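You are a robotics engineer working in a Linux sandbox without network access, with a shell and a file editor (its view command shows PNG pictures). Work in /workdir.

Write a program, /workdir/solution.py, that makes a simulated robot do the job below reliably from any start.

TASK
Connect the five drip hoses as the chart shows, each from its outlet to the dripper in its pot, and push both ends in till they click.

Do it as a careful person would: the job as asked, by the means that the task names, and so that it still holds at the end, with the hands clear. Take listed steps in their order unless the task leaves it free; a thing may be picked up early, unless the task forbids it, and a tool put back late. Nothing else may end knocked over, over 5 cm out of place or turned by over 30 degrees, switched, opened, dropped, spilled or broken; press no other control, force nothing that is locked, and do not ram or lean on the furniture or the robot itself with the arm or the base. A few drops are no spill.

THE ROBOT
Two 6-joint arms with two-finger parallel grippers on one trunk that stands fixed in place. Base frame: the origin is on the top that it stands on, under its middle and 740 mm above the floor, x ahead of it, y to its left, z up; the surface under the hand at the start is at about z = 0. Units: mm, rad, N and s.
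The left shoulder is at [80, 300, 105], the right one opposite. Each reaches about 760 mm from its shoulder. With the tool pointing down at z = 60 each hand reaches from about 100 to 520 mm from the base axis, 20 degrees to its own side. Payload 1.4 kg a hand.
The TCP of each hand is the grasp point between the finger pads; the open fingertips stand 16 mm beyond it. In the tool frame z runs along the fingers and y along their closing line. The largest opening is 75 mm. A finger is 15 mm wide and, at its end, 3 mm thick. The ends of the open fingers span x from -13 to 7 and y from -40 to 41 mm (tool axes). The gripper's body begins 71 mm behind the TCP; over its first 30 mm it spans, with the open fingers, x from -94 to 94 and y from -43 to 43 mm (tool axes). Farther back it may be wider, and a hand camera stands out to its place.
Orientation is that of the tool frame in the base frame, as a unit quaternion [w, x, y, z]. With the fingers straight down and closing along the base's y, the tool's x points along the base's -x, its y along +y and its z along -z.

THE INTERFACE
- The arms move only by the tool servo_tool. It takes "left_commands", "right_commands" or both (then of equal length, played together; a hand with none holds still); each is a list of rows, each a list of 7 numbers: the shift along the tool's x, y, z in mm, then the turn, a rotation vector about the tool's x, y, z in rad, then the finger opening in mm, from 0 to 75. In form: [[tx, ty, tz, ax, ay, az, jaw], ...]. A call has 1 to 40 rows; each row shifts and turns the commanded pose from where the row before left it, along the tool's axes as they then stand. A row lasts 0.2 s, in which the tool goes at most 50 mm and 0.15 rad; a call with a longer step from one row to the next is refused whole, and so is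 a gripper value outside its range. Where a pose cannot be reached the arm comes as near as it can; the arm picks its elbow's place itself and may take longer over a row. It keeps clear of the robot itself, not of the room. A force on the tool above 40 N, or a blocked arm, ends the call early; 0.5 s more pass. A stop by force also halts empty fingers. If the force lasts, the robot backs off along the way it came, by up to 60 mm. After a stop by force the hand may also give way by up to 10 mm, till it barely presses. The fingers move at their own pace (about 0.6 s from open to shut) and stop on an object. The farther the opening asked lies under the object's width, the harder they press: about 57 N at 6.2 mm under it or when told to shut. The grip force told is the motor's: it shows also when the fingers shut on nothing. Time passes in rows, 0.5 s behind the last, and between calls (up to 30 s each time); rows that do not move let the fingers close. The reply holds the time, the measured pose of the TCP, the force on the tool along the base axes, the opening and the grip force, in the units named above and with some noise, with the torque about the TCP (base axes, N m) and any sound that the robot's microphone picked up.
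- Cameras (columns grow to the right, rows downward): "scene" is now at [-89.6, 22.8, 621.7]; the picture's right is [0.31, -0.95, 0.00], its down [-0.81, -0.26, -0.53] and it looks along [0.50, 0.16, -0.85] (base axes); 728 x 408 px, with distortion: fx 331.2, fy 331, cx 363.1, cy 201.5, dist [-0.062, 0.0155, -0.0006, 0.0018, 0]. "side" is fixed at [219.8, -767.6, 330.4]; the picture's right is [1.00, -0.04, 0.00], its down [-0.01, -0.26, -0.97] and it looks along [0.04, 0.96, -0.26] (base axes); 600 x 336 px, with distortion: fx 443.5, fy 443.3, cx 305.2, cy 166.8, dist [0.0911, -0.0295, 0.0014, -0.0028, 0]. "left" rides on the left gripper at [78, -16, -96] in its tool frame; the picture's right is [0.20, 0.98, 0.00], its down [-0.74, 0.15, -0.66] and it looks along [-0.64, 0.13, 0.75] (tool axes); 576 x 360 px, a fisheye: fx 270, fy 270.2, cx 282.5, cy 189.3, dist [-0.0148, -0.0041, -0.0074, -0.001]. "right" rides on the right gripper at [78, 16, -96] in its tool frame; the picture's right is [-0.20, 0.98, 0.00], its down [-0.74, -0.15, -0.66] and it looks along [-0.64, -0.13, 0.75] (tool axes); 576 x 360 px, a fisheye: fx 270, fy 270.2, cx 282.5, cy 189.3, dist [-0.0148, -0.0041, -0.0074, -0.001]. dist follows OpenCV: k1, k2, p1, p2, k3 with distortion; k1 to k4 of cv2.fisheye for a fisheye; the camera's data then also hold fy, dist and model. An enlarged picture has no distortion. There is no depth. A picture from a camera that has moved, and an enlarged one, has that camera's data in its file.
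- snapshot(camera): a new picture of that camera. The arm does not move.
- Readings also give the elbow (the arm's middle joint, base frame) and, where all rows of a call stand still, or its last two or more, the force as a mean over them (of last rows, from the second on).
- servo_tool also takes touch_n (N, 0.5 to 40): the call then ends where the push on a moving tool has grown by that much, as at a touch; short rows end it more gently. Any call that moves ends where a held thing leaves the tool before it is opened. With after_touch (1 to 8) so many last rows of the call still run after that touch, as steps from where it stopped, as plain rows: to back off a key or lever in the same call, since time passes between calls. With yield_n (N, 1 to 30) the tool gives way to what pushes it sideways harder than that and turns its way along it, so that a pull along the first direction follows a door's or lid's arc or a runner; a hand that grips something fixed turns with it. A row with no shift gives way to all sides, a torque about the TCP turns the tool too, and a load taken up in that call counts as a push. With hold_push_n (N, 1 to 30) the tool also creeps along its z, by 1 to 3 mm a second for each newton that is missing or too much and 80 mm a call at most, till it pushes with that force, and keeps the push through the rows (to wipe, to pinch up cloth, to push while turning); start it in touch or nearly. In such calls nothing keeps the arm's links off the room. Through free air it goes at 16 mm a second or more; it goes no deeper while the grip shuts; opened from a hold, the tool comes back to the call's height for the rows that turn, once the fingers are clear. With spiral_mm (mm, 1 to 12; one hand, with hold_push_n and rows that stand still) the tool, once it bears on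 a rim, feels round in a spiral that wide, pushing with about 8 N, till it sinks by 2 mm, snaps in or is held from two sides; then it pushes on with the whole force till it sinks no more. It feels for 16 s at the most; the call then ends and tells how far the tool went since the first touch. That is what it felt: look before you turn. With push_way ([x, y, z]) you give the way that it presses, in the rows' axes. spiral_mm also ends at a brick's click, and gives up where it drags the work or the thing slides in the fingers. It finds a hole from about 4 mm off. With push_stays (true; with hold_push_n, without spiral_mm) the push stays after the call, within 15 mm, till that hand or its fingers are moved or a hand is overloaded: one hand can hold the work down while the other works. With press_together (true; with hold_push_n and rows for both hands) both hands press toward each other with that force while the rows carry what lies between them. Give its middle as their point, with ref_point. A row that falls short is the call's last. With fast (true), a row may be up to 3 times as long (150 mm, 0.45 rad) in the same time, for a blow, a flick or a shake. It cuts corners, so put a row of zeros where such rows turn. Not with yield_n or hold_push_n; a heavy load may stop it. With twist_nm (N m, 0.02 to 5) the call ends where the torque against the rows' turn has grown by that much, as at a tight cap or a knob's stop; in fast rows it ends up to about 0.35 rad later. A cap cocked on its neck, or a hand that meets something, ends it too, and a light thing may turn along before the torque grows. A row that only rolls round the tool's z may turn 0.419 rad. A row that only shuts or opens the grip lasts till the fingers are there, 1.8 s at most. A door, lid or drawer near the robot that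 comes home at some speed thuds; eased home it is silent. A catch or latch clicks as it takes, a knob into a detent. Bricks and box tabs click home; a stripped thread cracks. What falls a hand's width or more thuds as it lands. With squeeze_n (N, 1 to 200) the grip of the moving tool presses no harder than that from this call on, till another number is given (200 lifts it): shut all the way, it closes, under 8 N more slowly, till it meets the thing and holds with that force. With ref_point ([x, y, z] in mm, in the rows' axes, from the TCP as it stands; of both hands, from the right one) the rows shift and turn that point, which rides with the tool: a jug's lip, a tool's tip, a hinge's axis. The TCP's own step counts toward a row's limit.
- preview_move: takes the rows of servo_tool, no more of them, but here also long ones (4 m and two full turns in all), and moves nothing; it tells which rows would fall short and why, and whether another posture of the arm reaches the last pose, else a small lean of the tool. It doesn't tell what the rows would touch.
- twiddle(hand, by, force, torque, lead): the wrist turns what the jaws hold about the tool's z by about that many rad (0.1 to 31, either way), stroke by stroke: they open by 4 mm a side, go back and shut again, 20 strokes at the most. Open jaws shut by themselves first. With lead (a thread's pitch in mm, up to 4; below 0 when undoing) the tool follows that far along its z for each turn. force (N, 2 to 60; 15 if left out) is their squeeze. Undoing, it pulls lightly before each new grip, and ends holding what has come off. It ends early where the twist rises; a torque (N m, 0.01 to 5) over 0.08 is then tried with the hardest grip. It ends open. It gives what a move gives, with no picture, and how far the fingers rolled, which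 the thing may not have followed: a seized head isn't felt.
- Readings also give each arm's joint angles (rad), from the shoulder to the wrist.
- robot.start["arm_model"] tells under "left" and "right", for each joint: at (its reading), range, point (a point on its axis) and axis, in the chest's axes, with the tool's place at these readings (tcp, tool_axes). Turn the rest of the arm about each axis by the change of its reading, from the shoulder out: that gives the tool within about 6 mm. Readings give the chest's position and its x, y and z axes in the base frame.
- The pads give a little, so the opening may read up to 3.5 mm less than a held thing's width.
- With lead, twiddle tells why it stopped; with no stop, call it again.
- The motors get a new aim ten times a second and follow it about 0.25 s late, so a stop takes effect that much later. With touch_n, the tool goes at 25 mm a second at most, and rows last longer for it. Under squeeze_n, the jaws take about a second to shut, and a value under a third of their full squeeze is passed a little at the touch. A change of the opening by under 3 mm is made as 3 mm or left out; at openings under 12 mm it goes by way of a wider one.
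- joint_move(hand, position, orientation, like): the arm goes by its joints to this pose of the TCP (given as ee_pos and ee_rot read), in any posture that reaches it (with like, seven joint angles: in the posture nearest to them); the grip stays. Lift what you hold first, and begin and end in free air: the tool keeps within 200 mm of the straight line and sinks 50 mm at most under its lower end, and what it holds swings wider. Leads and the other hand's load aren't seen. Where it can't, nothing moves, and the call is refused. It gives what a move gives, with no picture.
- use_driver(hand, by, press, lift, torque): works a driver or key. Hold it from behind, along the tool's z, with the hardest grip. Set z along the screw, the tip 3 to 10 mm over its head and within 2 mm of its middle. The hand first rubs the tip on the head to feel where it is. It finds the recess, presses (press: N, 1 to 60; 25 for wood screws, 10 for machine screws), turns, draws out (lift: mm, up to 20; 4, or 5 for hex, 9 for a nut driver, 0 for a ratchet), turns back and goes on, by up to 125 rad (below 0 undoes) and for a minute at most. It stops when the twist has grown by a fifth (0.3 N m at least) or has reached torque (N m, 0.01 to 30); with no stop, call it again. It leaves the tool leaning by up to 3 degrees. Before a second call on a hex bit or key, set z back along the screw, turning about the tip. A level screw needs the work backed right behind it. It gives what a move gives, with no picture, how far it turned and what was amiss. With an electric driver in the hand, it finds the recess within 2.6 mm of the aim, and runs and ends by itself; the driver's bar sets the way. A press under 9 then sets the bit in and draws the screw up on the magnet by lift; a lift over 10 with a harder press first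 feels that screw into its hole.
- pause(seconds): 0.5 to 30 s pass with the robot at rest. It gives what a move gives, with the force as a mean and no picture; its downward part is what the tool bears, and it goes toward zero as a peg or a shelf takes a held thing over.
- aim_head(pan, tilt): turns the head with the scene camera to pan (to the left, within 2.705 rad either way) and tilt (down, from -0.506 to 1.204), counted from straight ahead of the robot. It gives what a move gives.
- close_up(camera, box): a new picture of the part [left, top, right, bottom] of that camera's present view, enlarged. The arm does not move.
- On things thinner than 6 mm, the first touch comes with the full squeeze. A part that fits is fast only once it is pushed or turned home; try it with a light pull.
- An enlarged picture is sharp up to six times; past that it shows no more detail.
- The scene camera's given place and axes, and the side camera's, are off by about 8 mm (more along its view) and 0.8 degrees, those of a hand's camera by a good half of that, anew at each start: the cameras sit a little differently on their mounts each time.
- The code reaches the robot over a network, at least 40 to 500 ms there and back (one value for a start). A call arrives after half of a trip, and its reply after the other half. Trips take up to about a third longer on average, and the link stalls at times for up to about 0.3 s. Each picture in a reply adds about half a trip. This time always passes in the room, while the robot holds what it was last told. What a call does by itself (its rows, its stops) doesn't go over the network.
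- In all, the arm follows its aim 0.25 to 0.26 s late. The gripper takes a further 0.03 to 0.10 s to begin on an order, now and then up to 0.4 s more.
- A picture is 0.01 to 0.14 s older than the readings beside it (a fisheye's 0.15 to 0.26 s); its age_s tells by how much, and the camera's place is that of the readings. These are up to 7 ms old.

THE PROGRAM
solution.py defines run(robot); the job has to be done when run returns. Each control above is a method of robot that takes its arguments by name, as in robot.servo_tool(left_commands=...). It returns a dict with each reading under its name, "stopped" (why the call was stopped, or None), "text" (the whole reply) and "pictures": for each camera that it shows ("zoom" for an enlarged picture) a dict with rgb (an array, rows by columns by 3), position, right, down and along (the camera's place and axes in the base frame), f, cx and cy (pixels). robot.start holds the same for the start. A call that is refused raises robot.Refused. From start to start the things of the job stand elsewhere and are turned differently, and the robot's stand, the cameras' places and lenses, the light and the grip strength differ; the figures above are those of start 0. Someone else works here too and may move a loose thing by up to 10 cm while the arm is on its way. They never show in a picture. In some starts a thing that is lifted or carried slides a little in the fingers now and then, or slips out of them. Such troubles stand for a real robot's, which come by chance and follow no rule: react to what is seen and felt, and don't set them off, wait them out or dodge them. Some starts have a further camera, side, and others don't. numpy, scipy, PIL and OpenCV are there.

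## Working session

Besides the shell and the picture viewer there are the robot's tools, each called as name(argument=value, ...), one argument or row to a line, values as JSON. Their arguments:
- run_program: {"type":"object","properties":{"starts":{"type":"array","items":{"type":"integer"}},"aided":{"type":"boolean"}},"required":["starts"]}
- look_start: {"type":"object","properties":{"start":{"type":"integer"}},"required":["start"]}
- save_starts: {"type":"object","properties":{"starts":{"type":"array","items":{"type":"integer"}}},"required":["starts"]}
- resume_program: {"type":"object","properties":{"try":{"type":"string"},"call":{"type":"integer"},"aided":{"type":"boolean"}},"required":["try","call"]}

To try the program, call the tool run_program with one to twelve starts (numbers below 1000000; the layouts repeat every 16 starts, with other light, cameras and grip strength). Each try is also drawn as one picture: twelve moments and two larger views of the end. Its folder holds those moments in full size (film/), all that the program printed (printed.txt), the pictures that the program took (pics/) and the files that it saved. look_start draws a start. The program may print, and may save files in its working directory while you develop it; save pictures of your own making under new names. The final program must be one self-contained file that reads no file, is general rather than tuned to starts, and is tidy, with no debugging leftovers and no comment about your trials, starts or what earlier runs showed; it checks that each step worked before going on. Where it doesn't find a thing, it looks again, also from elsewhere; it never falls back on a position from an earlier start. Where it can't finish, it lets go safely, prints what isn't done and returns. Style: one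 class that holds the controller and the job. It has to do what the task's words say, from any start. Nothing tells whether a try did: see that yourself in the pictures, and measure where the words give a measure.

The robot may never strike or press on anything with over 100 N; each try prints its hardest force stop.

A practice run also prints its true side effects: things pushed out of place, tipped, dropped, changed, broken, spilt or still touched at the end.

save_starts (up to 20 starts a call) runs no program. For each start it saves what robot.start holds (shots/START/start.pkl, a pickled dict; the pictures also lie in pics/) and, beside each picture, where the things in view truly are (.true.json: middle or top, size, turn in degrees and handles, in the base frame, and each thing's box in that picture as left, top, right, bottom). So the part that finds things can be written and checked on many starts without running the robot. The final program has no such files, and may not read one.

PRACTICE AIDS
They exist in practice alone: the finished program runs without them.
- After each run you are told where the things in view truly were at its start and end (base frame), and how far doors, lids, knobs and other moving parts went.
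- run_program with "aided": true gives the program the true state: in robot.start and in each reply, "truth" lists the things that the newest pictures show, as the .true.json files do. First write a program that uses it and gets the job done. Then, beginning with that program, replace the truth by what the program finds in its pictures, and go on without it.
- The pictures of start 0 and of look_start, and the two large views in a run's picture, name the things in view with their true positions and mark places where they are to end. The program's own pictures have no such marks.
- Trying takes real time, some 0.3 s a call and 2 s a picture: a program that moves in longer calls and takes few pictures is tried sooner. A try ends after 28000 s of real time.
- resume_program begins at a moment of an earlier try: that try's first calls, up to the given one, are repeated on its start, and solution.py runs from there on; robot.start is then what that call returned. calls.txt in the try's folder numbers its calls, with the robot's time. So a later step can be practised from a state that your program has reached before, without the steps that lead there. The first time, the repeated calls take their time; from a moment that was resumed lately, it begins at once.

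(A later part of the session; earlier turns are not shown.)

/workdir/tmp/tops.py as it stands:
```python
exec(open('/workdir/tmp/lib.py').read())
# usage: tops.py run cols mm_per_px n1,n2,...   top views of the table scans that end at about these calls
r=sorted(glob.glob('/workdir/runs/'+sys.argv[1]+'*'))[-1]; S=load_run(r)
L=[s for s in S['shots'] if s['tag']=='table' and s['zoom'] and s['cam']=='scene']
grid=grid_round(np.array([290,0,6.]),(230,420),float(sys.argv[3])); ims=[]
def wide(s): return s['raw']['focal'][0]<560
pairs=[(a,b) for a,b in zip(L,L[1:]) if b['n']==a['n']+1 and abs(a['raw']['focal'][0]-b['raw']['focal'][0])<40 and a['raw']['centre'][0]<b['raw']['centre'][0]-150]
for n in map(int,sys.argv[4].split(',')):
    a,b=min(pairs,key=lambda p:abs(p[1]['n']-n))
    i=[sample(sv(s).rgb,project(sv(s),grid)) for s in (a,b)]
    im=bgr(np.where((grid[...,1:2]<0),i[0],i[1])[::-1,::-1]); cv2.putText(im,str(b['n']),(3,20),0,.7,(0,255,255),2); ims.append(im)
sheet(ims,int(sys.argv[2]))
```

run_program(
  starts=[259,260,261,262,263,265,270,271],
  aided=false,
)

```text
start 259: the program ran to its end; ended at 776 s after 504 calls; force stops 0; side effects: none; picture: runs/057_start259/film.png
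truly, at the start (base frame, mm): green drip hose middle [276.0, -13.0, 3.0]; green hose connector middle [278.0, 213.0, 6.0], turned 179.0 degrees; green hose connector middle [273.0, -240.0, 6.0], turned -103.0 degrees; black drip hose middle [356.0, -48.0, 3.0]; black hose connector middle [352.0, 179.0, 6.0], turned -180.0 degrees; black hose connector middle [360.0, -274.0, 6.0], turned -180.0 degrees; white drip hose middle [264.0, -146.0, 3.0]; white hose connector middle [214.0, 75.0, 6.0], turned -166.0 degrees; white hose connector middle [316.0, -367.0, 6.0], turned -166.0 degrees; brown drip hose middle [300.0, -97.0, 4.0]; brown hose connector middle [318.0, 128.0, 6.0], turned 176.0 degrees; brown hose connector middle [281.0, -323.0, 6.0], turned -171.0 degrees; grey drip hose middle [217.0, -169.0, 3.0]; grey hose connector middle [177.0, 54.0, 6.0], turned -170.0 degrees; grey hose connector middle [257.0, -392.0, 6.0], turned -170.0 degrees; purple orchid pot middle [473.0, -339.0, 74.0], turned -101.0 degrees
truly, at the end (base frame, mm): green drip hose middle [512.0, 5.0, 162.0]; green hose connector middle [418.0, 18.0, 53.0], turned -10.0 degrees; green hose connector middle [497.0, -75.0, 107.0], turned -170.0 degrees; black drip hose middle [492.0, 68.0, 156.0]; black hose connector middle [448.0, 190.0, 107.0], turned -10.0 degrees; black hose connector middle [421.0, -32.0, 53.0], turned -170.0 degrees; white drip hose middle [494.0, -225.0, 113.0]; white hose connector middle [453.0, -335.0, 107.0], turned 11.0 degrees; white hose connector middle [424.0, -82.0, 53.0], turned -170.0 degrees; brown drip hose middle [529.0, -25.0, 122.0]; brown hose connector middle [497.0, 50.0, 107.0], turned -10.0 degrees; brown hose connector middle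 [428.0, -132.0, 53.0], turned -169.0 degrees; grey drip hose middle [495.0, -129.0, 156.0]; grey hose connector middle [498.0, -199.0, 107.0], turned 10.0 degrees; grey hose connector middle [431.0, -182.0, 53.0], turned -171.0 degrees; purple orchid pot middle [473.0, -338.0, 74.0], turned -100.0 degrees
The green hose: something lies against it.

start 260: the program ran to its end; ended at 856 s after 585 calls; force stops 0; side effects: none; picture: runs/057_start260/film.png
truly, at the start (base frame, mm): green drip hose middle [323.0, -127.0, 3.0]; green hose connector middle [289.0, 97.0, 6.0], turned -171.0 degrees; green hose connector middle [359.0, -351.0, 6.0], turned -171.0 degrees; black drip hose middle [351.0, 43.0, 3.0]; black hose connector middle [359.0, 269.0, 6.0], turned 175.0 degrees; black hose connector middle [340.0, -184.0, 6.0], turned -1.0 degrees; white drip hose middle [223.0, -110.0, 4.0]; white hose connector middle [182.0, 110.0, 6.0], turned -160.0 degrees; white hose connector middle [250.0, -334.0, 6.0], turned -168.0 degrees; brown drip hose middle [368.0, -42.0, 3.0]; brown hose connector middle [373.0, 185.0, 6.0], turned 177.0 degrees; brown hose connector middle [370.0, -268.0, 6.0], turned 180.0 degrees; grey drip hose middle [201.0, 35.0, 3.0]; grey hose connector middle [265.0, 252.0, 6.0], turned 164.0 degrees; grey hose connector middle [142.0, -183.0, 6.0], turned 163.0 degrees; red orchid pot middle [466.0, 254.0, 74.0], turned -68.0 degrees
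truly, at the end (base frame, mm): green drip hose middle [434.0, 70.0, 82.0]; green hose connector middle [498.0, -31.0, 107.0], turned 11.0 degrees; green hose connector middle [422.0, 85.0, 53.0], turned -169.0 degrees; black drip hose middle [499.0, 132.0, 149.0]; black hose connector middle [447.0, 247.0, 107.0], turned -10.0 degrees; black hose connector middle [424.0, 35.0, 54.0], turned -169.0 degrees; white drip hose middle [500.0, -152.0, 137.0]; white hose connector middle [426.0, -15.0, 54.0], turned -11.0 degrees; white hose connector middle [456.0, -273.0, 107.0], turned -169.0 degrees; brown drip hose middle [467.0, 21.0, 113.0]; brown hose connector middle [427.0, -65.0, 53.0], turned -11.0 degrees; brown hose connector middle [499.0, 94.0, 107.0], turned -146.0 degrees; grey drip hose middle [485.0, -192.0, 152.0]; grey hose connector middle [497.0, -150.0, 107.0], turned 11.0 degrees; grey hose connector middle [429.0, -115.0, 53.0], turned -170.0 degrees; red orchid pot middle [465.0, 254.0, 74.0], turned -69.0 degrees
The grey hose: there is no room to take it.

start 261: the program ran to its end; ended at 1164 s after 826 calls; force stops 0; side effects: none; picture: runs/057_start261/film.png
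truly, at the start (base frame, mm): green drip hose middle [331.0, -76.0, 3.0]; green hose connector middle [293.0, 147.0, 6.0], turned -89.0 degrees; green hose connector middle [369.0, -299.0, 6.0], turned -169.0 degrees; black drip hose middle [343.0, 46.0, 3.0]; black hose connector middle [352.0, 272.0, 6.0], turned 179.0 degrees; black hose connector middle [333.0, -180.0, 6.0], turned -168.0 degrees; white drip hose middle [172.0, -40.0, 3.0]; white hose connector middle [146.0, 185.0, 6.0], turned -174.0 degrees; white hose connector middle [198.0, -265.0, 6.0], turned -174.0 degrees; brown drip hose middle [290.0, 28.0, 3.0]; brown hose connector middle [319.0, 253.0, 6.0], turned 172.0 degrees; brown hose connector middle [261.0, -196.0, 6.0], turned 172.0 degrees; grey drip hose middle [246.0, -145.0, 3.0]; grey hose connector middle [225.0, 80.0, 6.0], turned -175.0 degrees; grey hose connector middle [267.0, -371.0, 6.0], turned -176.0 degrees; purple orchid pot middle [459.0, -275.0, 74.0], turned -100.0 degrees
truly, at the end (base frame, mm): green drip hose middle [437.0, 3.0, 86.0]; green hose connector middle [435.0, 60.0, 53.0], turned 11.0 degrees; green hose connector middle [492.0, -25.0, 107.0], turned 167.0 degrees; black drip hose middle [437.0, 62.0, 94.0]; black hose connector middle [434.0, 10.0, 54.0], turned -11.0 degrees; black hose connector middle [452.0, 221.0, 108.0], turned 170.0 degrees; white drip hose middle [499.0, -170.0, 141.0]; white hose connector middle [434.0, -40.0, 54.0], turned -11.0 degrees; white hose connector middle [440.0, -272.0, 107.0], turned -169.0 degrees; brown drip hose middle [434.0, 13.0, 99.0]; brown hose connector middle [434.0, -90.0, 53.0], turned 12.0 degrees; brown hose connector middle [502.0, 90.0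, 107.0], turned 125.0 degrees; grey drip hose middle [447.0, -63.0, 91.0]; grey hose connector middle [496.0, -150.0, 107.0], turned 12.0 degrees; grey hose connector middle [433.0, -140.0, 53.0], turned -169.0 degrees; purple orchid pot middle [459.0, -275.0, 74.0], turned -100.0 degrees

start 262: the program ran to its end; ended at 859 s after 508 calls; force stops 0; side effects: none; picture: runs/057_start262/film.png
truly, at the start (base frame, mm): green drip hose middle [331.0, -106.0, 4.0]; green hose connector middle [294.0, 116.0, 6.0], turned -180.0 degrees; green hose connector middle [367.0, -329.0, 6.0], turned -176.0 degrees; black drip hose middle [343.0, -16.0, 4.0]; black hose connector middle [374.0, 207.0, 6.0], turned 166.0 degrees; black hose connector middle [343.0, -236.0, 6.0], turned -150.0 degrees; white drip hose middle [164.0, -77.0, 3.0]; white hose connector middle [136.0, 148.0, 6.0], turned -173.0 degrees; white hose connector middle [193.0, -301.0, 6.0], turned -173.0 degrees; brown drip hose middle [331.0, 42.0, 3.0]; brown hose connector middle [349.0, 268.0, 6.0], turned 173.0 degrees; brown hose connector middle [311.0, -183.0, 6.0], turned 169.0 degrees; grey drip hose middle [234.0, -55.0, 3.0]; grey hose connector middle [236.0, 172.0, 6.0], turned 179.0 degrees; grey hose connector middle [232.0, -281.0, 6.0], turned 179.0 degrees; red orchid pot middle [458.0, 259.0, 74.0], turned -65.0 degrees
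truly, at the end (base frame, mm): green drip hose middle [434.0, 56.0, 99.0]; green hose connector middle [493.0, -2.0, 107.0], turned -15.0 degrees; green hose connector middle [419.0, 79.0, 54.0], turned -169.0 degrees; black drip hose middle [485.0, 123.0, 155.0]; black hose connector middle [439.0, 250.0, 107.0], turned -54.0 degrees; black hose connector middle [421.0, 29.0, 53.0], turned -169.0 degrees; white drip hose middle [491.0, -161.0, 125.0]; white hose connector middle [424.0, -21.0, 53.0], turned -9.0 degrees; white hose connector middle [443.0, -289.0, 107.0], turned -170.0 degrees; brown drip hose middle [531.0, 0.0, 143.0]; brown hose connector middle [506.0, 111.0, 107.0], turned -10.0 degrees; brown hose connector middle [426.0, -71.0, 54.0], turned -169.0 degrees; grey drip hose middle [539.0, -135.0, 131.0]; grey hose connector middle [429.0, -121.0, 53.0], turned -39.0 degrees; grey hose connector middle [498.0, -169.0, 107.0], turned 145.0 degrees; purple orchid pot middle [463.0, -293.0, 74.0], turned -101.0 degrees

start 263: the program ran to its end; ended at 849 s after 562 calls; force stops 0; side effects: none; picture: runs/057_start263/film.png
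truly, at the start (base frame, mm): green drip hose middle [323.0, -153.0, 4.0]; green hose connector middle [359.0, 69.0, 6.0], turned 172.0 degrees; green hose connector middle [296.0, -378.0, 6.0], turned 178.0 degrees; black drip hose middle [367.0, -79.0, 3.0]; black hose connector middle [371.0, 148.0, 6.0], turned 179.0 degrees; black hose connector middle [363.0, -305.0, 6.0], turned 178.0 degrees; white drip hose middle [187.0, -165.0, 3.0]; white hose connector middle [173.0, 61.0, 6.0], turned -177.0 degrees; white hose connector middle [201.0, -391.0, 6.0], turned -177.0 degrees; brown drip hose middle [331.0, -48.0, 3.0]; brown hose connector middle [331.0, 179.0, 6.0], turned 178.0 degrees; brown hose connector middle [328.0, -274.0, 6.0], turned 177.0 degrees; grey drip hose middle [206.0, -46.0, 3.0]; grey hose connector middle [190.0, 180.0, 6.0], turned -177.0 degrees; grey hose connector middle [221.0, -272.0, 6.0], turned -176.0 degrees; purple orchid pot middle [437.0, -327.0, 74.0], turned -82.0 degrees
truly, at the end (base frame, mm): green drip hose middle [470.0, -19.0, 75.0]; green hose connector middle [488.0, -82.0, 107.0], turned -70.0 degrees; green hose connector middle [420.0, 22.0, 53.0], turned -170.0 degrees; black drip hose middle [477.0, 114.0, 110.0]; black hose connector middle [463.0, 193.0, 108.0], turned -9.0 degrees; black hose connector middle [417.0, -28.0, 53.0], turned -170.0 degrees; white drip hose middle [478.0, -213.0, 128.0]; white hose connector middle [417.0, -330.0, 107.0], turned 9.0 degrees; white hose connector middle [414.0, -78.0, 53.0], turned -171.0 degrees; brown drip hose middle [515.0, -70.0, 151.0]; brown hose connector middle [504.0, 41.0, 108.0], turned -10.0 degrees; brown hose connector middle [410.0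, -127.0, 53.0], turned -170.0 degrees; grey drip hose middle [522.0, -207.0, 129.0]; grey hose connector middle [491.0, -205.0, 107.0], turned 10.0 degrees; grey hose connector middle [407.0, -177.0, 53.0], turned -170.0 degrees; purple orchid pot middle [437.0, -328.0, 74.0], turned -83.0 degrees

start 265: the program ran to its end; ended at 874 s after 581 calls; force stops 0; side effects: none; picture: runs/057_start265/film.png
truly, at the start (base frame, mm): green drip hose middle [296.0, -134.0, 3.0]; green hose connector middle [243.0, 86.0, 6.0], turned -155.0 degrees; green hose connector middle [331.0, -358.0, 6.0], turned -172.0 degrees; black drip hose middle [352.0, 59.0, 3.0]; black hose connector middle [365.0, 285.0, 6.0], turned 176.0 degrees; black hose connector middle [338.0, -167.0, 6.0], turned 174.0 degrees; white drip hose middle [192.0, -99.0, 3.0]; white hose connector middle [139.0, 121.0, 6.0], turned -167.0 degrees; white hose connector middle [245.0, -320.0, 6.0], turned -167.0 degrees; brown drip hose middle [319.0, -45.0, 5.0]; brown hose connector middle [303.0, 175.0, 6.0], turned 180.0 degrees; brown hose connector middle [295.0, -261.0, 6.0], turned -176.0 degrees; grey drip hose middle [259.0, 39.0, 3.0]; grey hose connector middle [293.0, 263.0, 6.0], turned 173.0 degrees; grey hose connector middle [226.0, -185.0, 6.0], turned 171.0 degrees; purple orchid pot middle [468.0, -283.0, 74.0], turned -102.0 degrees
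truly, at the end (base frame, mm): green drip hose middle [453.0, -39.0, 104.0]; green hose connector middle [416.0, 84.0, 53.0], turned -35.0 degrees; green hose connector middle [493.0, -22.0, 107.0], turned 159.0 degrees; black drip hose middle [490.0, 172.0, 94.0]; black hose connector middle [417.0, 34.0, 53.0], turned -11.0 degrees; black hose connector middle [457.0, 253.0, 107.0], turned 169.0 degrees; white drip hose middle [491.0, -147.0, 143.0]; white hose connector middle [419.0, -16.0, 53.0], turned -12.0 degrees; white hose connector middle [448.0, -279.0, 107.0], turned -170.0 degrees; brown drip hose middle [527.0, 2.0, 145.0]; brown hose connector middle [505.0, 112.0, 107.0], turned -11.0 degrees; brown hose connector middle [420.0, -66.0, 53.0], turned -171.0 degrees; grey drip hose middle [483.0, -207.0, 119.0]; grey hose connector middle [422.0, -116.0, 53.0], turned -21.0 degrees; grey hose connector middle [486.0, -155.0, 107.0], turned 145.0 degrees; purple orchid pot middle [468.0, -283.0, 74.0], turned -102.0 degrees

start 270: the program ran to its end; ended at 781 s after 490 calls; force stops 0; side effects: none; picture: runs/057_start270/film.png
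truly, at the start (base frame, mm): green drip hose middle [244.0, 72.0, 5.0]; green hose connector middle [231.0, 294.0, 6.0], turned -173.0 degrees; green hose connector middle [270.0, -149.0, 6.0], turned -175.0 degrees; black drip hose middle [371.0, -48.0, 3.0]; black hose connector middle [334.0, 176.0, 6.0], turned -171.0 degrees; black hose connector middle [409.0, -271.0, 6.0], turned -171.0 degrees; white drip hose middle [253.0, -54.0, 3.0]; white hose connector middle [258.0, 171.0, 6.0], turned -175.0 degrees; white hose connector middle [249.0, -279.0, 6.0], turned -178.0 degrees; brown drip hose middle [310.0, 78.0, 3.0]; brown hose connector middle [288.0, 303.0, 6.0], turned -175.0 degrees; brown hose connector middle [331.0, -148.0, 6.0], turned -175.0 degrees; grey drip hose middle [225.0, 16.0, 3.0]; grey hose connector middle [221.0, 243.0, 6.0], turned -179.0 degrees; grey hose connector middle [230.0, -210.0, 6.0], turned -179.0 degrees; red orchid pot middle [453.0, 278.0, 74.0], turned -101.0 degrees
truly, at the end (base frame, mm): green drip hose middle [535.0, 90.0, 134.0]; green hose connector middle [429.0, 124.0, 53.0], turned -10.0 degrees; green hose connector middle [493.0, 22.0, 107.0], turned -159.0 degrees; black drip hose middle [438.0, 138.0, 85.0]; black hose connector middle [434.0, 281.0, 107.0], turned -145.0 degrees; black hose connector middle [429.0, 74.0, 53.0], turned -169.0 degrees; white drip hose middle [517.0, -98.0, 144.0]; white hose connector middle [429.0, 24.0, 53.0], turned -11.0 degrees; white hose connector middle [498.0, -237.0, 107.0], turned -169.0 degrees; brown drip hose middle [522.0, 76.0, 143.0]; brown hose connector middle [489.0, 139.0, 107.0], turned -11.0 degrees; brown hose connector middle [429.0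, -25.0, 53.0], turned -169.0 degrees; grey drip hose middle [509.0, -143.0, 112.0]; grey hose connector middle [429.0, -76.0, 53.0], turned -11.0 degrees; grey hose connector middle [507.0, -96.0, 107.0], turned -170.0 degrees; red orchid pot middle [454.0, 278.0, 74.0], turned -101.0 degrees

start 271: the program ran to its end; ended at 977 s after 632 calls; force stops 0; side effects: none; picture: runs/057_start271/film.png
truly, at the start (base frame, mm): green drip hose middle [311.0, 114.0, 3.0]; green hose connector middle [338.0, 339.0, 6.0], turned 173.0 degrees; green hose connector middle [285.0, -111.0, 6.0], turned 173.0 degrees; black drip hose middle [360.0, 6.0, 3.0]; black hose connector middle [346.0, 233.0, 6.0], turned -177.0 degrees; black hose connector middle [375.0, -220.0, 6.0], turned -180.0 degrees; white drip hose middle [168.0, 33.0, 3.0]; white hose connector middle [208.0, 257.0, 6.0], turned 169.0 degrees; white hose connector middle [128.0, -190.0, 6.0], turned 169.0 degrees; brown drip hose middle [374.0, 63.0, 3.0]; brown hose connector middle [388.0, 289.0, 6.0], turned 178.0 degrees; brown hose connector middle [363.0, -163.0, 6.0], turned -101.0 degrees; grey drip hose middle [268.0, 100.0, 3.0]; grey hose connector middle [286.0, 326.0, 6.0], turned 175.0 degrees; grey hose connector middle [249.0, -125.0, 6.0], turned 175.0 degrees; purple orchid pot middle [460.0, -236.0, 74.0], turned -103.0 degrees
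truly, at the end (base frame, mm): green drip hose middle [512.0, 37.0, 112.0]; green hose connector middle [418.0, 135.0, 53.0], turned -10.0 degrees; green hose connector middle [497.0, 32.0, 107.0], turned 170.0 degrees; black drip hose middle [510.0, 207.0, 110.0]; black hose connector middle [417.0, 85.0, 53.0], turned -10.0 degrees; black hose connector middle [499.0, 285.0, 107.0], turned 170.0 degrees; white drip hose middle [490.0, -90.0, 107.0]; white hose connector middle [417.0, 35.0, 53.0], turned 10.0 degrees; white hose connector middle [442.0, -232.0, 107.0], turned -170.0 degrees; brown drip hose middle [511.0, 53.0, 158.0]; brown hose connector middle [496.0, 167.0, 107.0], turned -11.0 degrees; brown hose connector middle [416.0, -15.0, 53.0], turned -170.0 degrees; grey drip hose middle [490.0, -126.0, 116.0]; grey hose connector middle [415.0, -65.0, 53.0], turned -10.0 degrees; grey hose connector middle [494.0, -99.0, 107.0], turned -170.0 degrees
```

```bash
cd /workdir; tmp/sum.sh 057 | sed 's/ 16: 28: 30: 30:/../; s/ T 16: SNAP 28://; s/ T 16: 28: SNAP 30://'
```

```text
## 057_start259
[58] brown R o4 [ 282 -322] 10 | w-3.3
[99] brown L yellow [318 131] -10 | w-4.4
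[133] black R o2 [ 360 -272] 10 | w0.2 w-3.5
[193] black L red [353 162] -10 | w-3.9 T.. SNAP 32:
[230] green L o1 [279 214] -10 | w-3.2
[269] green R blue [ 274 -233] 10 | [271] FAIL The green hose something lies against it
[278] green R MOVE [ 274 -233] 12 [ 335 -245] -62 |
[305] green R blue [ 330 -245] 10 | w-4.1
[346] white R o3 [ 317 -363] 10 | w-3.3 T.. SNAP 32:
[386] white R purple [217 55] 10 | w-4.6
[425] grey R o5 [ 260 -391] 10 | w-4.6
[460] grey R orange [180 45] 10 | w-3.1 
end 503 774 ring 0.21
## 057_start260
[62] white L o3 [183 108] -10 | w-3.1
[98] white R purple [ 254 -328] 10 | w-3.5
[134] grey R o5 [ 142 -185] 10 | w-4.5
[172] grey R orange [287 203] 10 | [174] FAIL The grey hose there is no room to take it
[182] grey L MOVE [287 203] 12 [215 69] 139 |
[205] grey R orange [215 71] 10 | w-4.7
[243] green R o1 [ 357 -353] 10 | w1.2 w-3.8 T.. 32: [286] !! row 7 (right hand): the arm was blocked None 33: [287] !! row 10 (right hand): the arm was blocked snap 34: [291] NOTE stray [ 0.2 0.1 -0.1 0. 0.2 0. ] 14.149276573411175
[296] green L MOVE [289 72] 12 [140 54] -197 |
[320] green R blue [140 59] 10 | w-3.1
[354] black R o2 [ 339 -185] 10 | w-2.2 w-2.7
[391] black L red [360 274] -10 | w-4.4
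[426] brown L MOVE [372 183] 12 [320 144] 74 |
[449] brown L o4 [315 147] -10 | w-4.2
[490] brown R MOVE [ 368 -230] 5 [ 265 -125] -68 |
[515] brown R MOVE [ 277 -166] 12 [140 -80] -154 |
[538] brown L yellow [139 -86] -10 | w-4.5 
end 584 854 ring 0.25
## 057_start261
[62] white L o3 [145 184] -10 | w-3.3
[99] white R purple [ 194 -269] 10 | w-3.3 T.. 32: SNAP 33:
[140] grey R o5 [ 265 -373] 10 | w-2.7
[179] grey L MOVE [225 70] 12 [185 9] 148 |
[203] grey R orange [182 12] 10 | w-4.6
[239] green L MOVE [339 29] 5 [250 -65] 61 |
[262] green L MOVE [265 51] 12 [170 54] 142 |
[285] green R o1 [172 55] 10 | w-4.6
[320] green R MOVE [ 370 -301] 12 [ 275 -185] -78 |
[344] green R blue [ 241 -215] 30 | [363] !! row 23 (right hand): the arm was blocked None w-1.9 [365] !! row 24 (right hand): the arm was blocked None w-2.2
[382] black L o2 [332 164] -10 | w-2.7
[419] black R MOVE [ 350 -213] 12 [140 -65] -165 |
[442] black R MOVE [178 -63] 12 [140 -65] -165 |
[465] black L MOVE [174 -64] 12 [125 -5] -177 |
[488] black R MOVE [179 -11] 12 [140 54] 172 |
[511] black L MOVE [183 36] 12 [155 99] 162 |
[534] black L MOVE [202 81] 12 [170 129] 156 |
[559] black L MOVE [205 108] 12 [170 129] 156 |
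[583] black L MOVE [202 115] 12 [170 129] 156 |
[607] black L MOVE [196 114] 12 [170 129] 156 |
[631] black L MOVE [203 116] 12 [170 129] 156 |
[655] black L MOVE [194 120] 12 [200 174] 145 |
[680] black L red [223 152] -10 | w-3.6
[716] brown R o4 [296 157] 10 | w-2.4 w-3.1 T.. 32: 33: 34: 35: SNAP 35:
[760] brown R MOVE [284 -12] 12 [155 -80] 200 |
[784] brown L yellow [233 -44] -10 | w-4.2 
end 825 1162 ring 0.30
## 057_start262
[62] white L o3 [136 149] -10 | w-4.4
[103] white R purple [ 190 -301] 10 | w-3.9 T.. 32: 33: SNAP 34:
[145] grey L o5 [236 168] -40 | [166] !! row 25 (left hand): the arm was blocked None w-3.3
[182] grey R orange [ 217 -284] 10 | w-4.8 T.. 32: 33: SNAP 34:
[226] green R o1 [ 357 -329] 10 | w-3.5
[260] green L MOVE [291 91] 12 [140 129] 169 |
[283] green R blue [142 139] 30 | w-4.1
[319] brown R o4 [ 304 -184] 10 | w-2.8 T.. SNAP 32:
[362] brown L yellow [351 250] -10 | w-4.1
[401] black R o2 [ 334 -211] 10 | w-4.
[439] black L MOVE [386 219] 12 [260 264] 124 |
[465] black L red [256 262] -10 | w-3.3 
end 507 855 ring 0.37
## 057_start263
[62] white R o3 [ 193 -391] 10 | w-3.1 T.. 32: SNAP 33:
[104] white R MOVE [164 59] 12 [125 -20] 168 |
[128] white R purple [132 -24] 10 | w-4.4
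[171] grey R o5 [ 213 -273] 10 | w-4.6
[207] grey R orange [211 130] 10 | w-3.9
[248] green R o1 [ 286 -377] 10 | w-4.9
[290] green L MOVE [355 48] 12 [140 99] 164 |
[318] green R blue [142 101] 20 | w-4.1
[358] brown R o4 [ 318 -274] 10 | w-4.3
[397] brown L yellow [323 151] -10 | w-3.3
[433] black L MOVE [363 146] 12 [320 144] 71 |
[455] black L MOVE [304 99] 5 [250 219] -84 |
[482] black R o2 [ 331 -177] 10 | w-3.2
[517] black L red [248 255] -10 | w-4.2 
end 561 847 ring 0.33
## 057_start265
[62] brown R o4 [ 293 -259] 10 | w-3.4
[98] brown L MOVE [311 138] 5 [205 9] 81 |
[121] brown L yellow [209 82] -10 | w-4.4
[157] white L o3 [136 121] -10 | w-4.1
[201] white R purple [ 245 -319] 10 | w-4.9
[237] black L o2 [361 287] -10 | w-3.3
[272] black R MOVE [ 335 -161] 12 [ 170 -110] -149 |
[296] black L red [ 170 -114] -10 | w-4.5
[334] green L MOVE [251 39] 5 [160 -65] 63 |
[360] green L MOVE [176 -15] 12 [140 -35] 144 |
[387] green R o1 [134 -26] 10 | w-4.1 T 16: 28: 30: SNAP 30:
[430] green R MOVE [ 343 -282] 12 [200 -95] -140 |
[454] green L blue [ 197 -100] -20 | w0.4 w-5.4
[500] grey L o5 [252 140] -20 | w-3.6
[539] grey R orange [ 231 -271] 10 | w-4.5 
end 580 872 ring 0.41
## 057_start270
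[62] green L o1 [223 295] -10 | w-3.2
[99] green R blue [ 264 -150] 20 | w-4.1
[137] brown R o4 [ 326 -146] 10 | w-2.6 T.. SNAP 32:
[175] brown L yellow [281 298] -10 | w0.1 w-3.9 T.. 32: 33: 34: 35: 35: 35: 35: 35: SNAP 35:
[229] white L o3 [252 172] -10 | w-2.9 T 16: 28: 30: SNAP 30:
[268] white R purple [ 245 -272] 10 | w-3.7
[303] grey L o5 [214 244] -10 | w-3.4
[346] grey R orange [ 222 -202] 10 | w-5.
[385] black R o2 [ 404 -268] 10 | w-3.5
[423] black L MOVE [341 154] 12 [155 144] 166 |
[447] black L red [152 153] -10 | w-4.4 
end 489 778 ring 0.35
## 057_start271
[62] green L o1 [340 336] -10 | w-3.5
[99] green R MOVE [ 286 -107] 12 [200 -50] -140 |
[122] green L blue [198 -52] -10 | w0.4 w-5.
[166] white R purple [ 132 -190] 10 | w-4.8
[200] white L MOVE [302 19] 5 [190 -95] 72 |
[225] white R MOVE [205 -37] 12 [ 170 -125] 159 |
[247] white R o3 [ 172 -129] 10 | w-3.2
[286] grey L o5 [289 321] -10 | w-3.1
[326] grey R MOVE [ 248 -108] 12 [ 140 -110] -171 |
[349] grey R orange [ 139 -115] 10 | w-5.
[387] brown R MOVE [ 364 -163] 12 [ 305 -170] -78 |
[410] brown R o4 [ 301 -171] 10 | w-4.7
[449] brown L MOVE [387 266] 12 [200 189] 137 |
[472] brown L yellow [193 192] -10 | [494] !! row 24 (left hand): the arm was blocked None w-2.9 T.. 32: SNAP 33:
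[513] black L o2 [348 230] -10 | w-3.6
[554] black R MOVE [ 375 -213] 12 [200 -80] -143 |
[578] black L red [200 -79] -10 | w-4.7 
end 631 974 ring 0.29
```

```bash
cd /workdir; ls runs/057_start261; grep -h "\] black .* \[(\|== black\|digits" runs/057_start261/log.txt | sed -n '18,60p' | cut -c1-110; python3 tmp/tops.py 057_start261 3 1.8 382,419,442,465,534,680
```

```text
calls.txt
film
film.png
log.txt
pics
printed.txt
solution.py
state.pkl
[320 477] black 42 [(359, -221, -106, 1.04, 38), (333, 164, 50, 0.78, 24)]
[341 510] digits False
[343 510] black 33 [(335, -215, -99, 1.03, 0), (332, 164, 47, 0.8, 21)]
[380 571] digits False
[382 571] black 0 [(350, -211, -134, 0.84, 0), (332, 164, 48, 0.82, 5)]
[382 571] == black left PLUG outlet 2 [332.  164.5   6. ] -10
[417 628] digits False
[419 628] black 0 [(350, -213, -133, 0.85, 0)]
[419 628] == black right MOVE [ 350.2 -213.5    6. ] 12.0 [140.  -65.5   6. ] -165
[440 658] digits False
[442 658] black 0 [(178, -63, -182, 0.99, 0)]
[442 658] == black right MOVE [178.  -63.5   6. ] 12.0 [140.  -65.5   6. ] -165
[463 685] digits False
[465 685] black 0 [(174, -64, -180, 0.96, 0)]
[465 685] == black left MOVE [174.  -64.2   6. ] 12.0 [125.   -5.5   6. ] -177
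[486 719] digits False
[488 719] black 0 [(179, -11, 154, 0.87, 0)]
[488 719] == black right MOVE [179.  -11.5   6. ] 12.0 [140.   54.5   6. ] 172
[509 748] digits [-2.7  0.3  0. ]
[511 748] black 0 [(183, 36, 142, 0.86, 0)]
[511 748] == black left MOVE [183.3  36.5   6. ] 12.0 [155.   99.5   6. ] 162
[532 777] digits [-2.1  0.7  0. ]
[534 777] black 0 [(202, 81, 126, 0.96, 0)]
[534 777] == black left MOVE [202.   81.8   6. ] 12.0 [170.  129.5   6. ] 156
[557 807] digits False
[559 807] black 0 [(205, 108, 117, 0.99, 0)]
[559 807] == black left MOVE [205.7 108.3   6. ] 12.0 [170.  129.5   6. ] 156
[581 838] digits False
[583 838] black 0 [(202, 115, 129, 0.97, 0)]
[583 838] == black left MOVE [202.6 115.2   6. ] 12.0 [170.  129.5   6. ] 156
[605 867] digits False
[607 867] black 0 [(196, 114, 124, 0.99, 0)]
[607 867] == black left MOVE [196.3 114.3   6. ] 12.0 [170.  129.5   6. ] 156
[629 896] digits False
[631 896] black 0 [(203, 116, 126, 0.97, 0)]
[631 896] == black left MOVE [203.  116.3   6. ] 12.0 [170.  129.5   6. ] 156
[653 926] digits False
[655 926] black 0 [(194, 120, 138, 0.95, 0)]
[655 926] == black left MOVE [194.  120.5   6. ] 12.0 [200.  174.5   6. ] 145
[677 954] digits False
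[679 954] black 0 [(223, 152, 120, 0.99, 0)]
[680 954] == black left PLUG the red pot [223.7 152.8   6. ] -10
[714 1004] digits [-1.7 -0.1  0. ]
```

View /workdir/tmp/a.png

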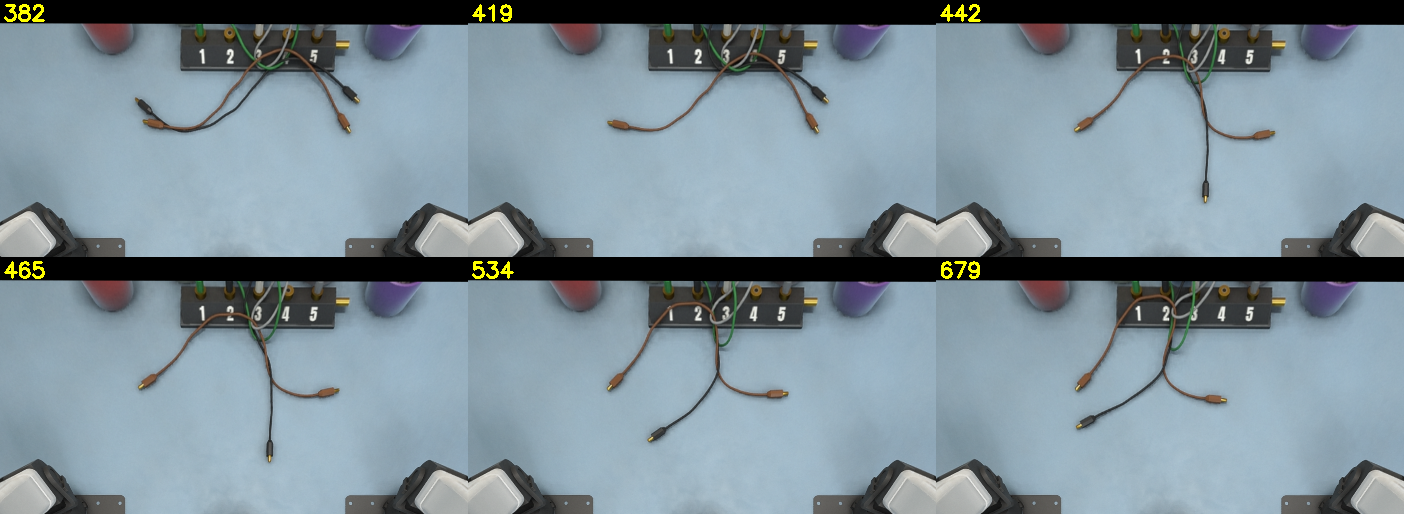

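```bash
cd /workdir; grep -h "^\[\(62\|239\|262\|285\) .*\] \(green\|black\|brown\) " runs/057_start261/log.txt | cut -c1-110; python3 tmp/tops.py 057_start261 2 1.2 239,262,285,320
```

```text
[62 98] green 8 [(290, 144, 101, 1.06, 109), (366, -301, -79, 0.98, 0)]
[62 98] black 0 [(350, 269, 87, 0.96, 0), (331, -182, -93, 0.93, 124)]
[62 98] brown 28 [(259, -198, -97, 1.1, 75), (317, 250, 82, 1.0, 0)]
[239 359] green 37 [(302, 138, 127, 1.04, 69), (366, -301, -79, 0.98, 0)]
[239 359] black 53 [(350, 269, 87, 0.96, 0), (332, -182, -99, 0.9, 219)]
[239 359] brown 214 [(321, -166, -131, 1.06, 134), (316, 238, 88, 1.04, 0)]
[262 392] green 24 [(265, 51, 95, 1.05, 52), (369, -310, -100, 1.04, 0)]
[262 392] black 25 [(363, -217, -48, 0.87, 102), (330, 159, 73, 0.83, 101)]
[262 392] brown 39 [(309, 151, 72, 1.02, 71), (312, -203, -154, 0.91, 15)]
[285 424] green 23 [(369, -311, -103, 1.07, 0), (172, 55, 140, 1.0, 0)]
[285 424] black 23 [(330, 159, 74, 0.92, 30), (363, -218, -46, 0.87, 88)]
[285 424] brown 25 [(312, -204, -140, 1.03, 0), (303, 144, 56, 0.95, 1)]
```

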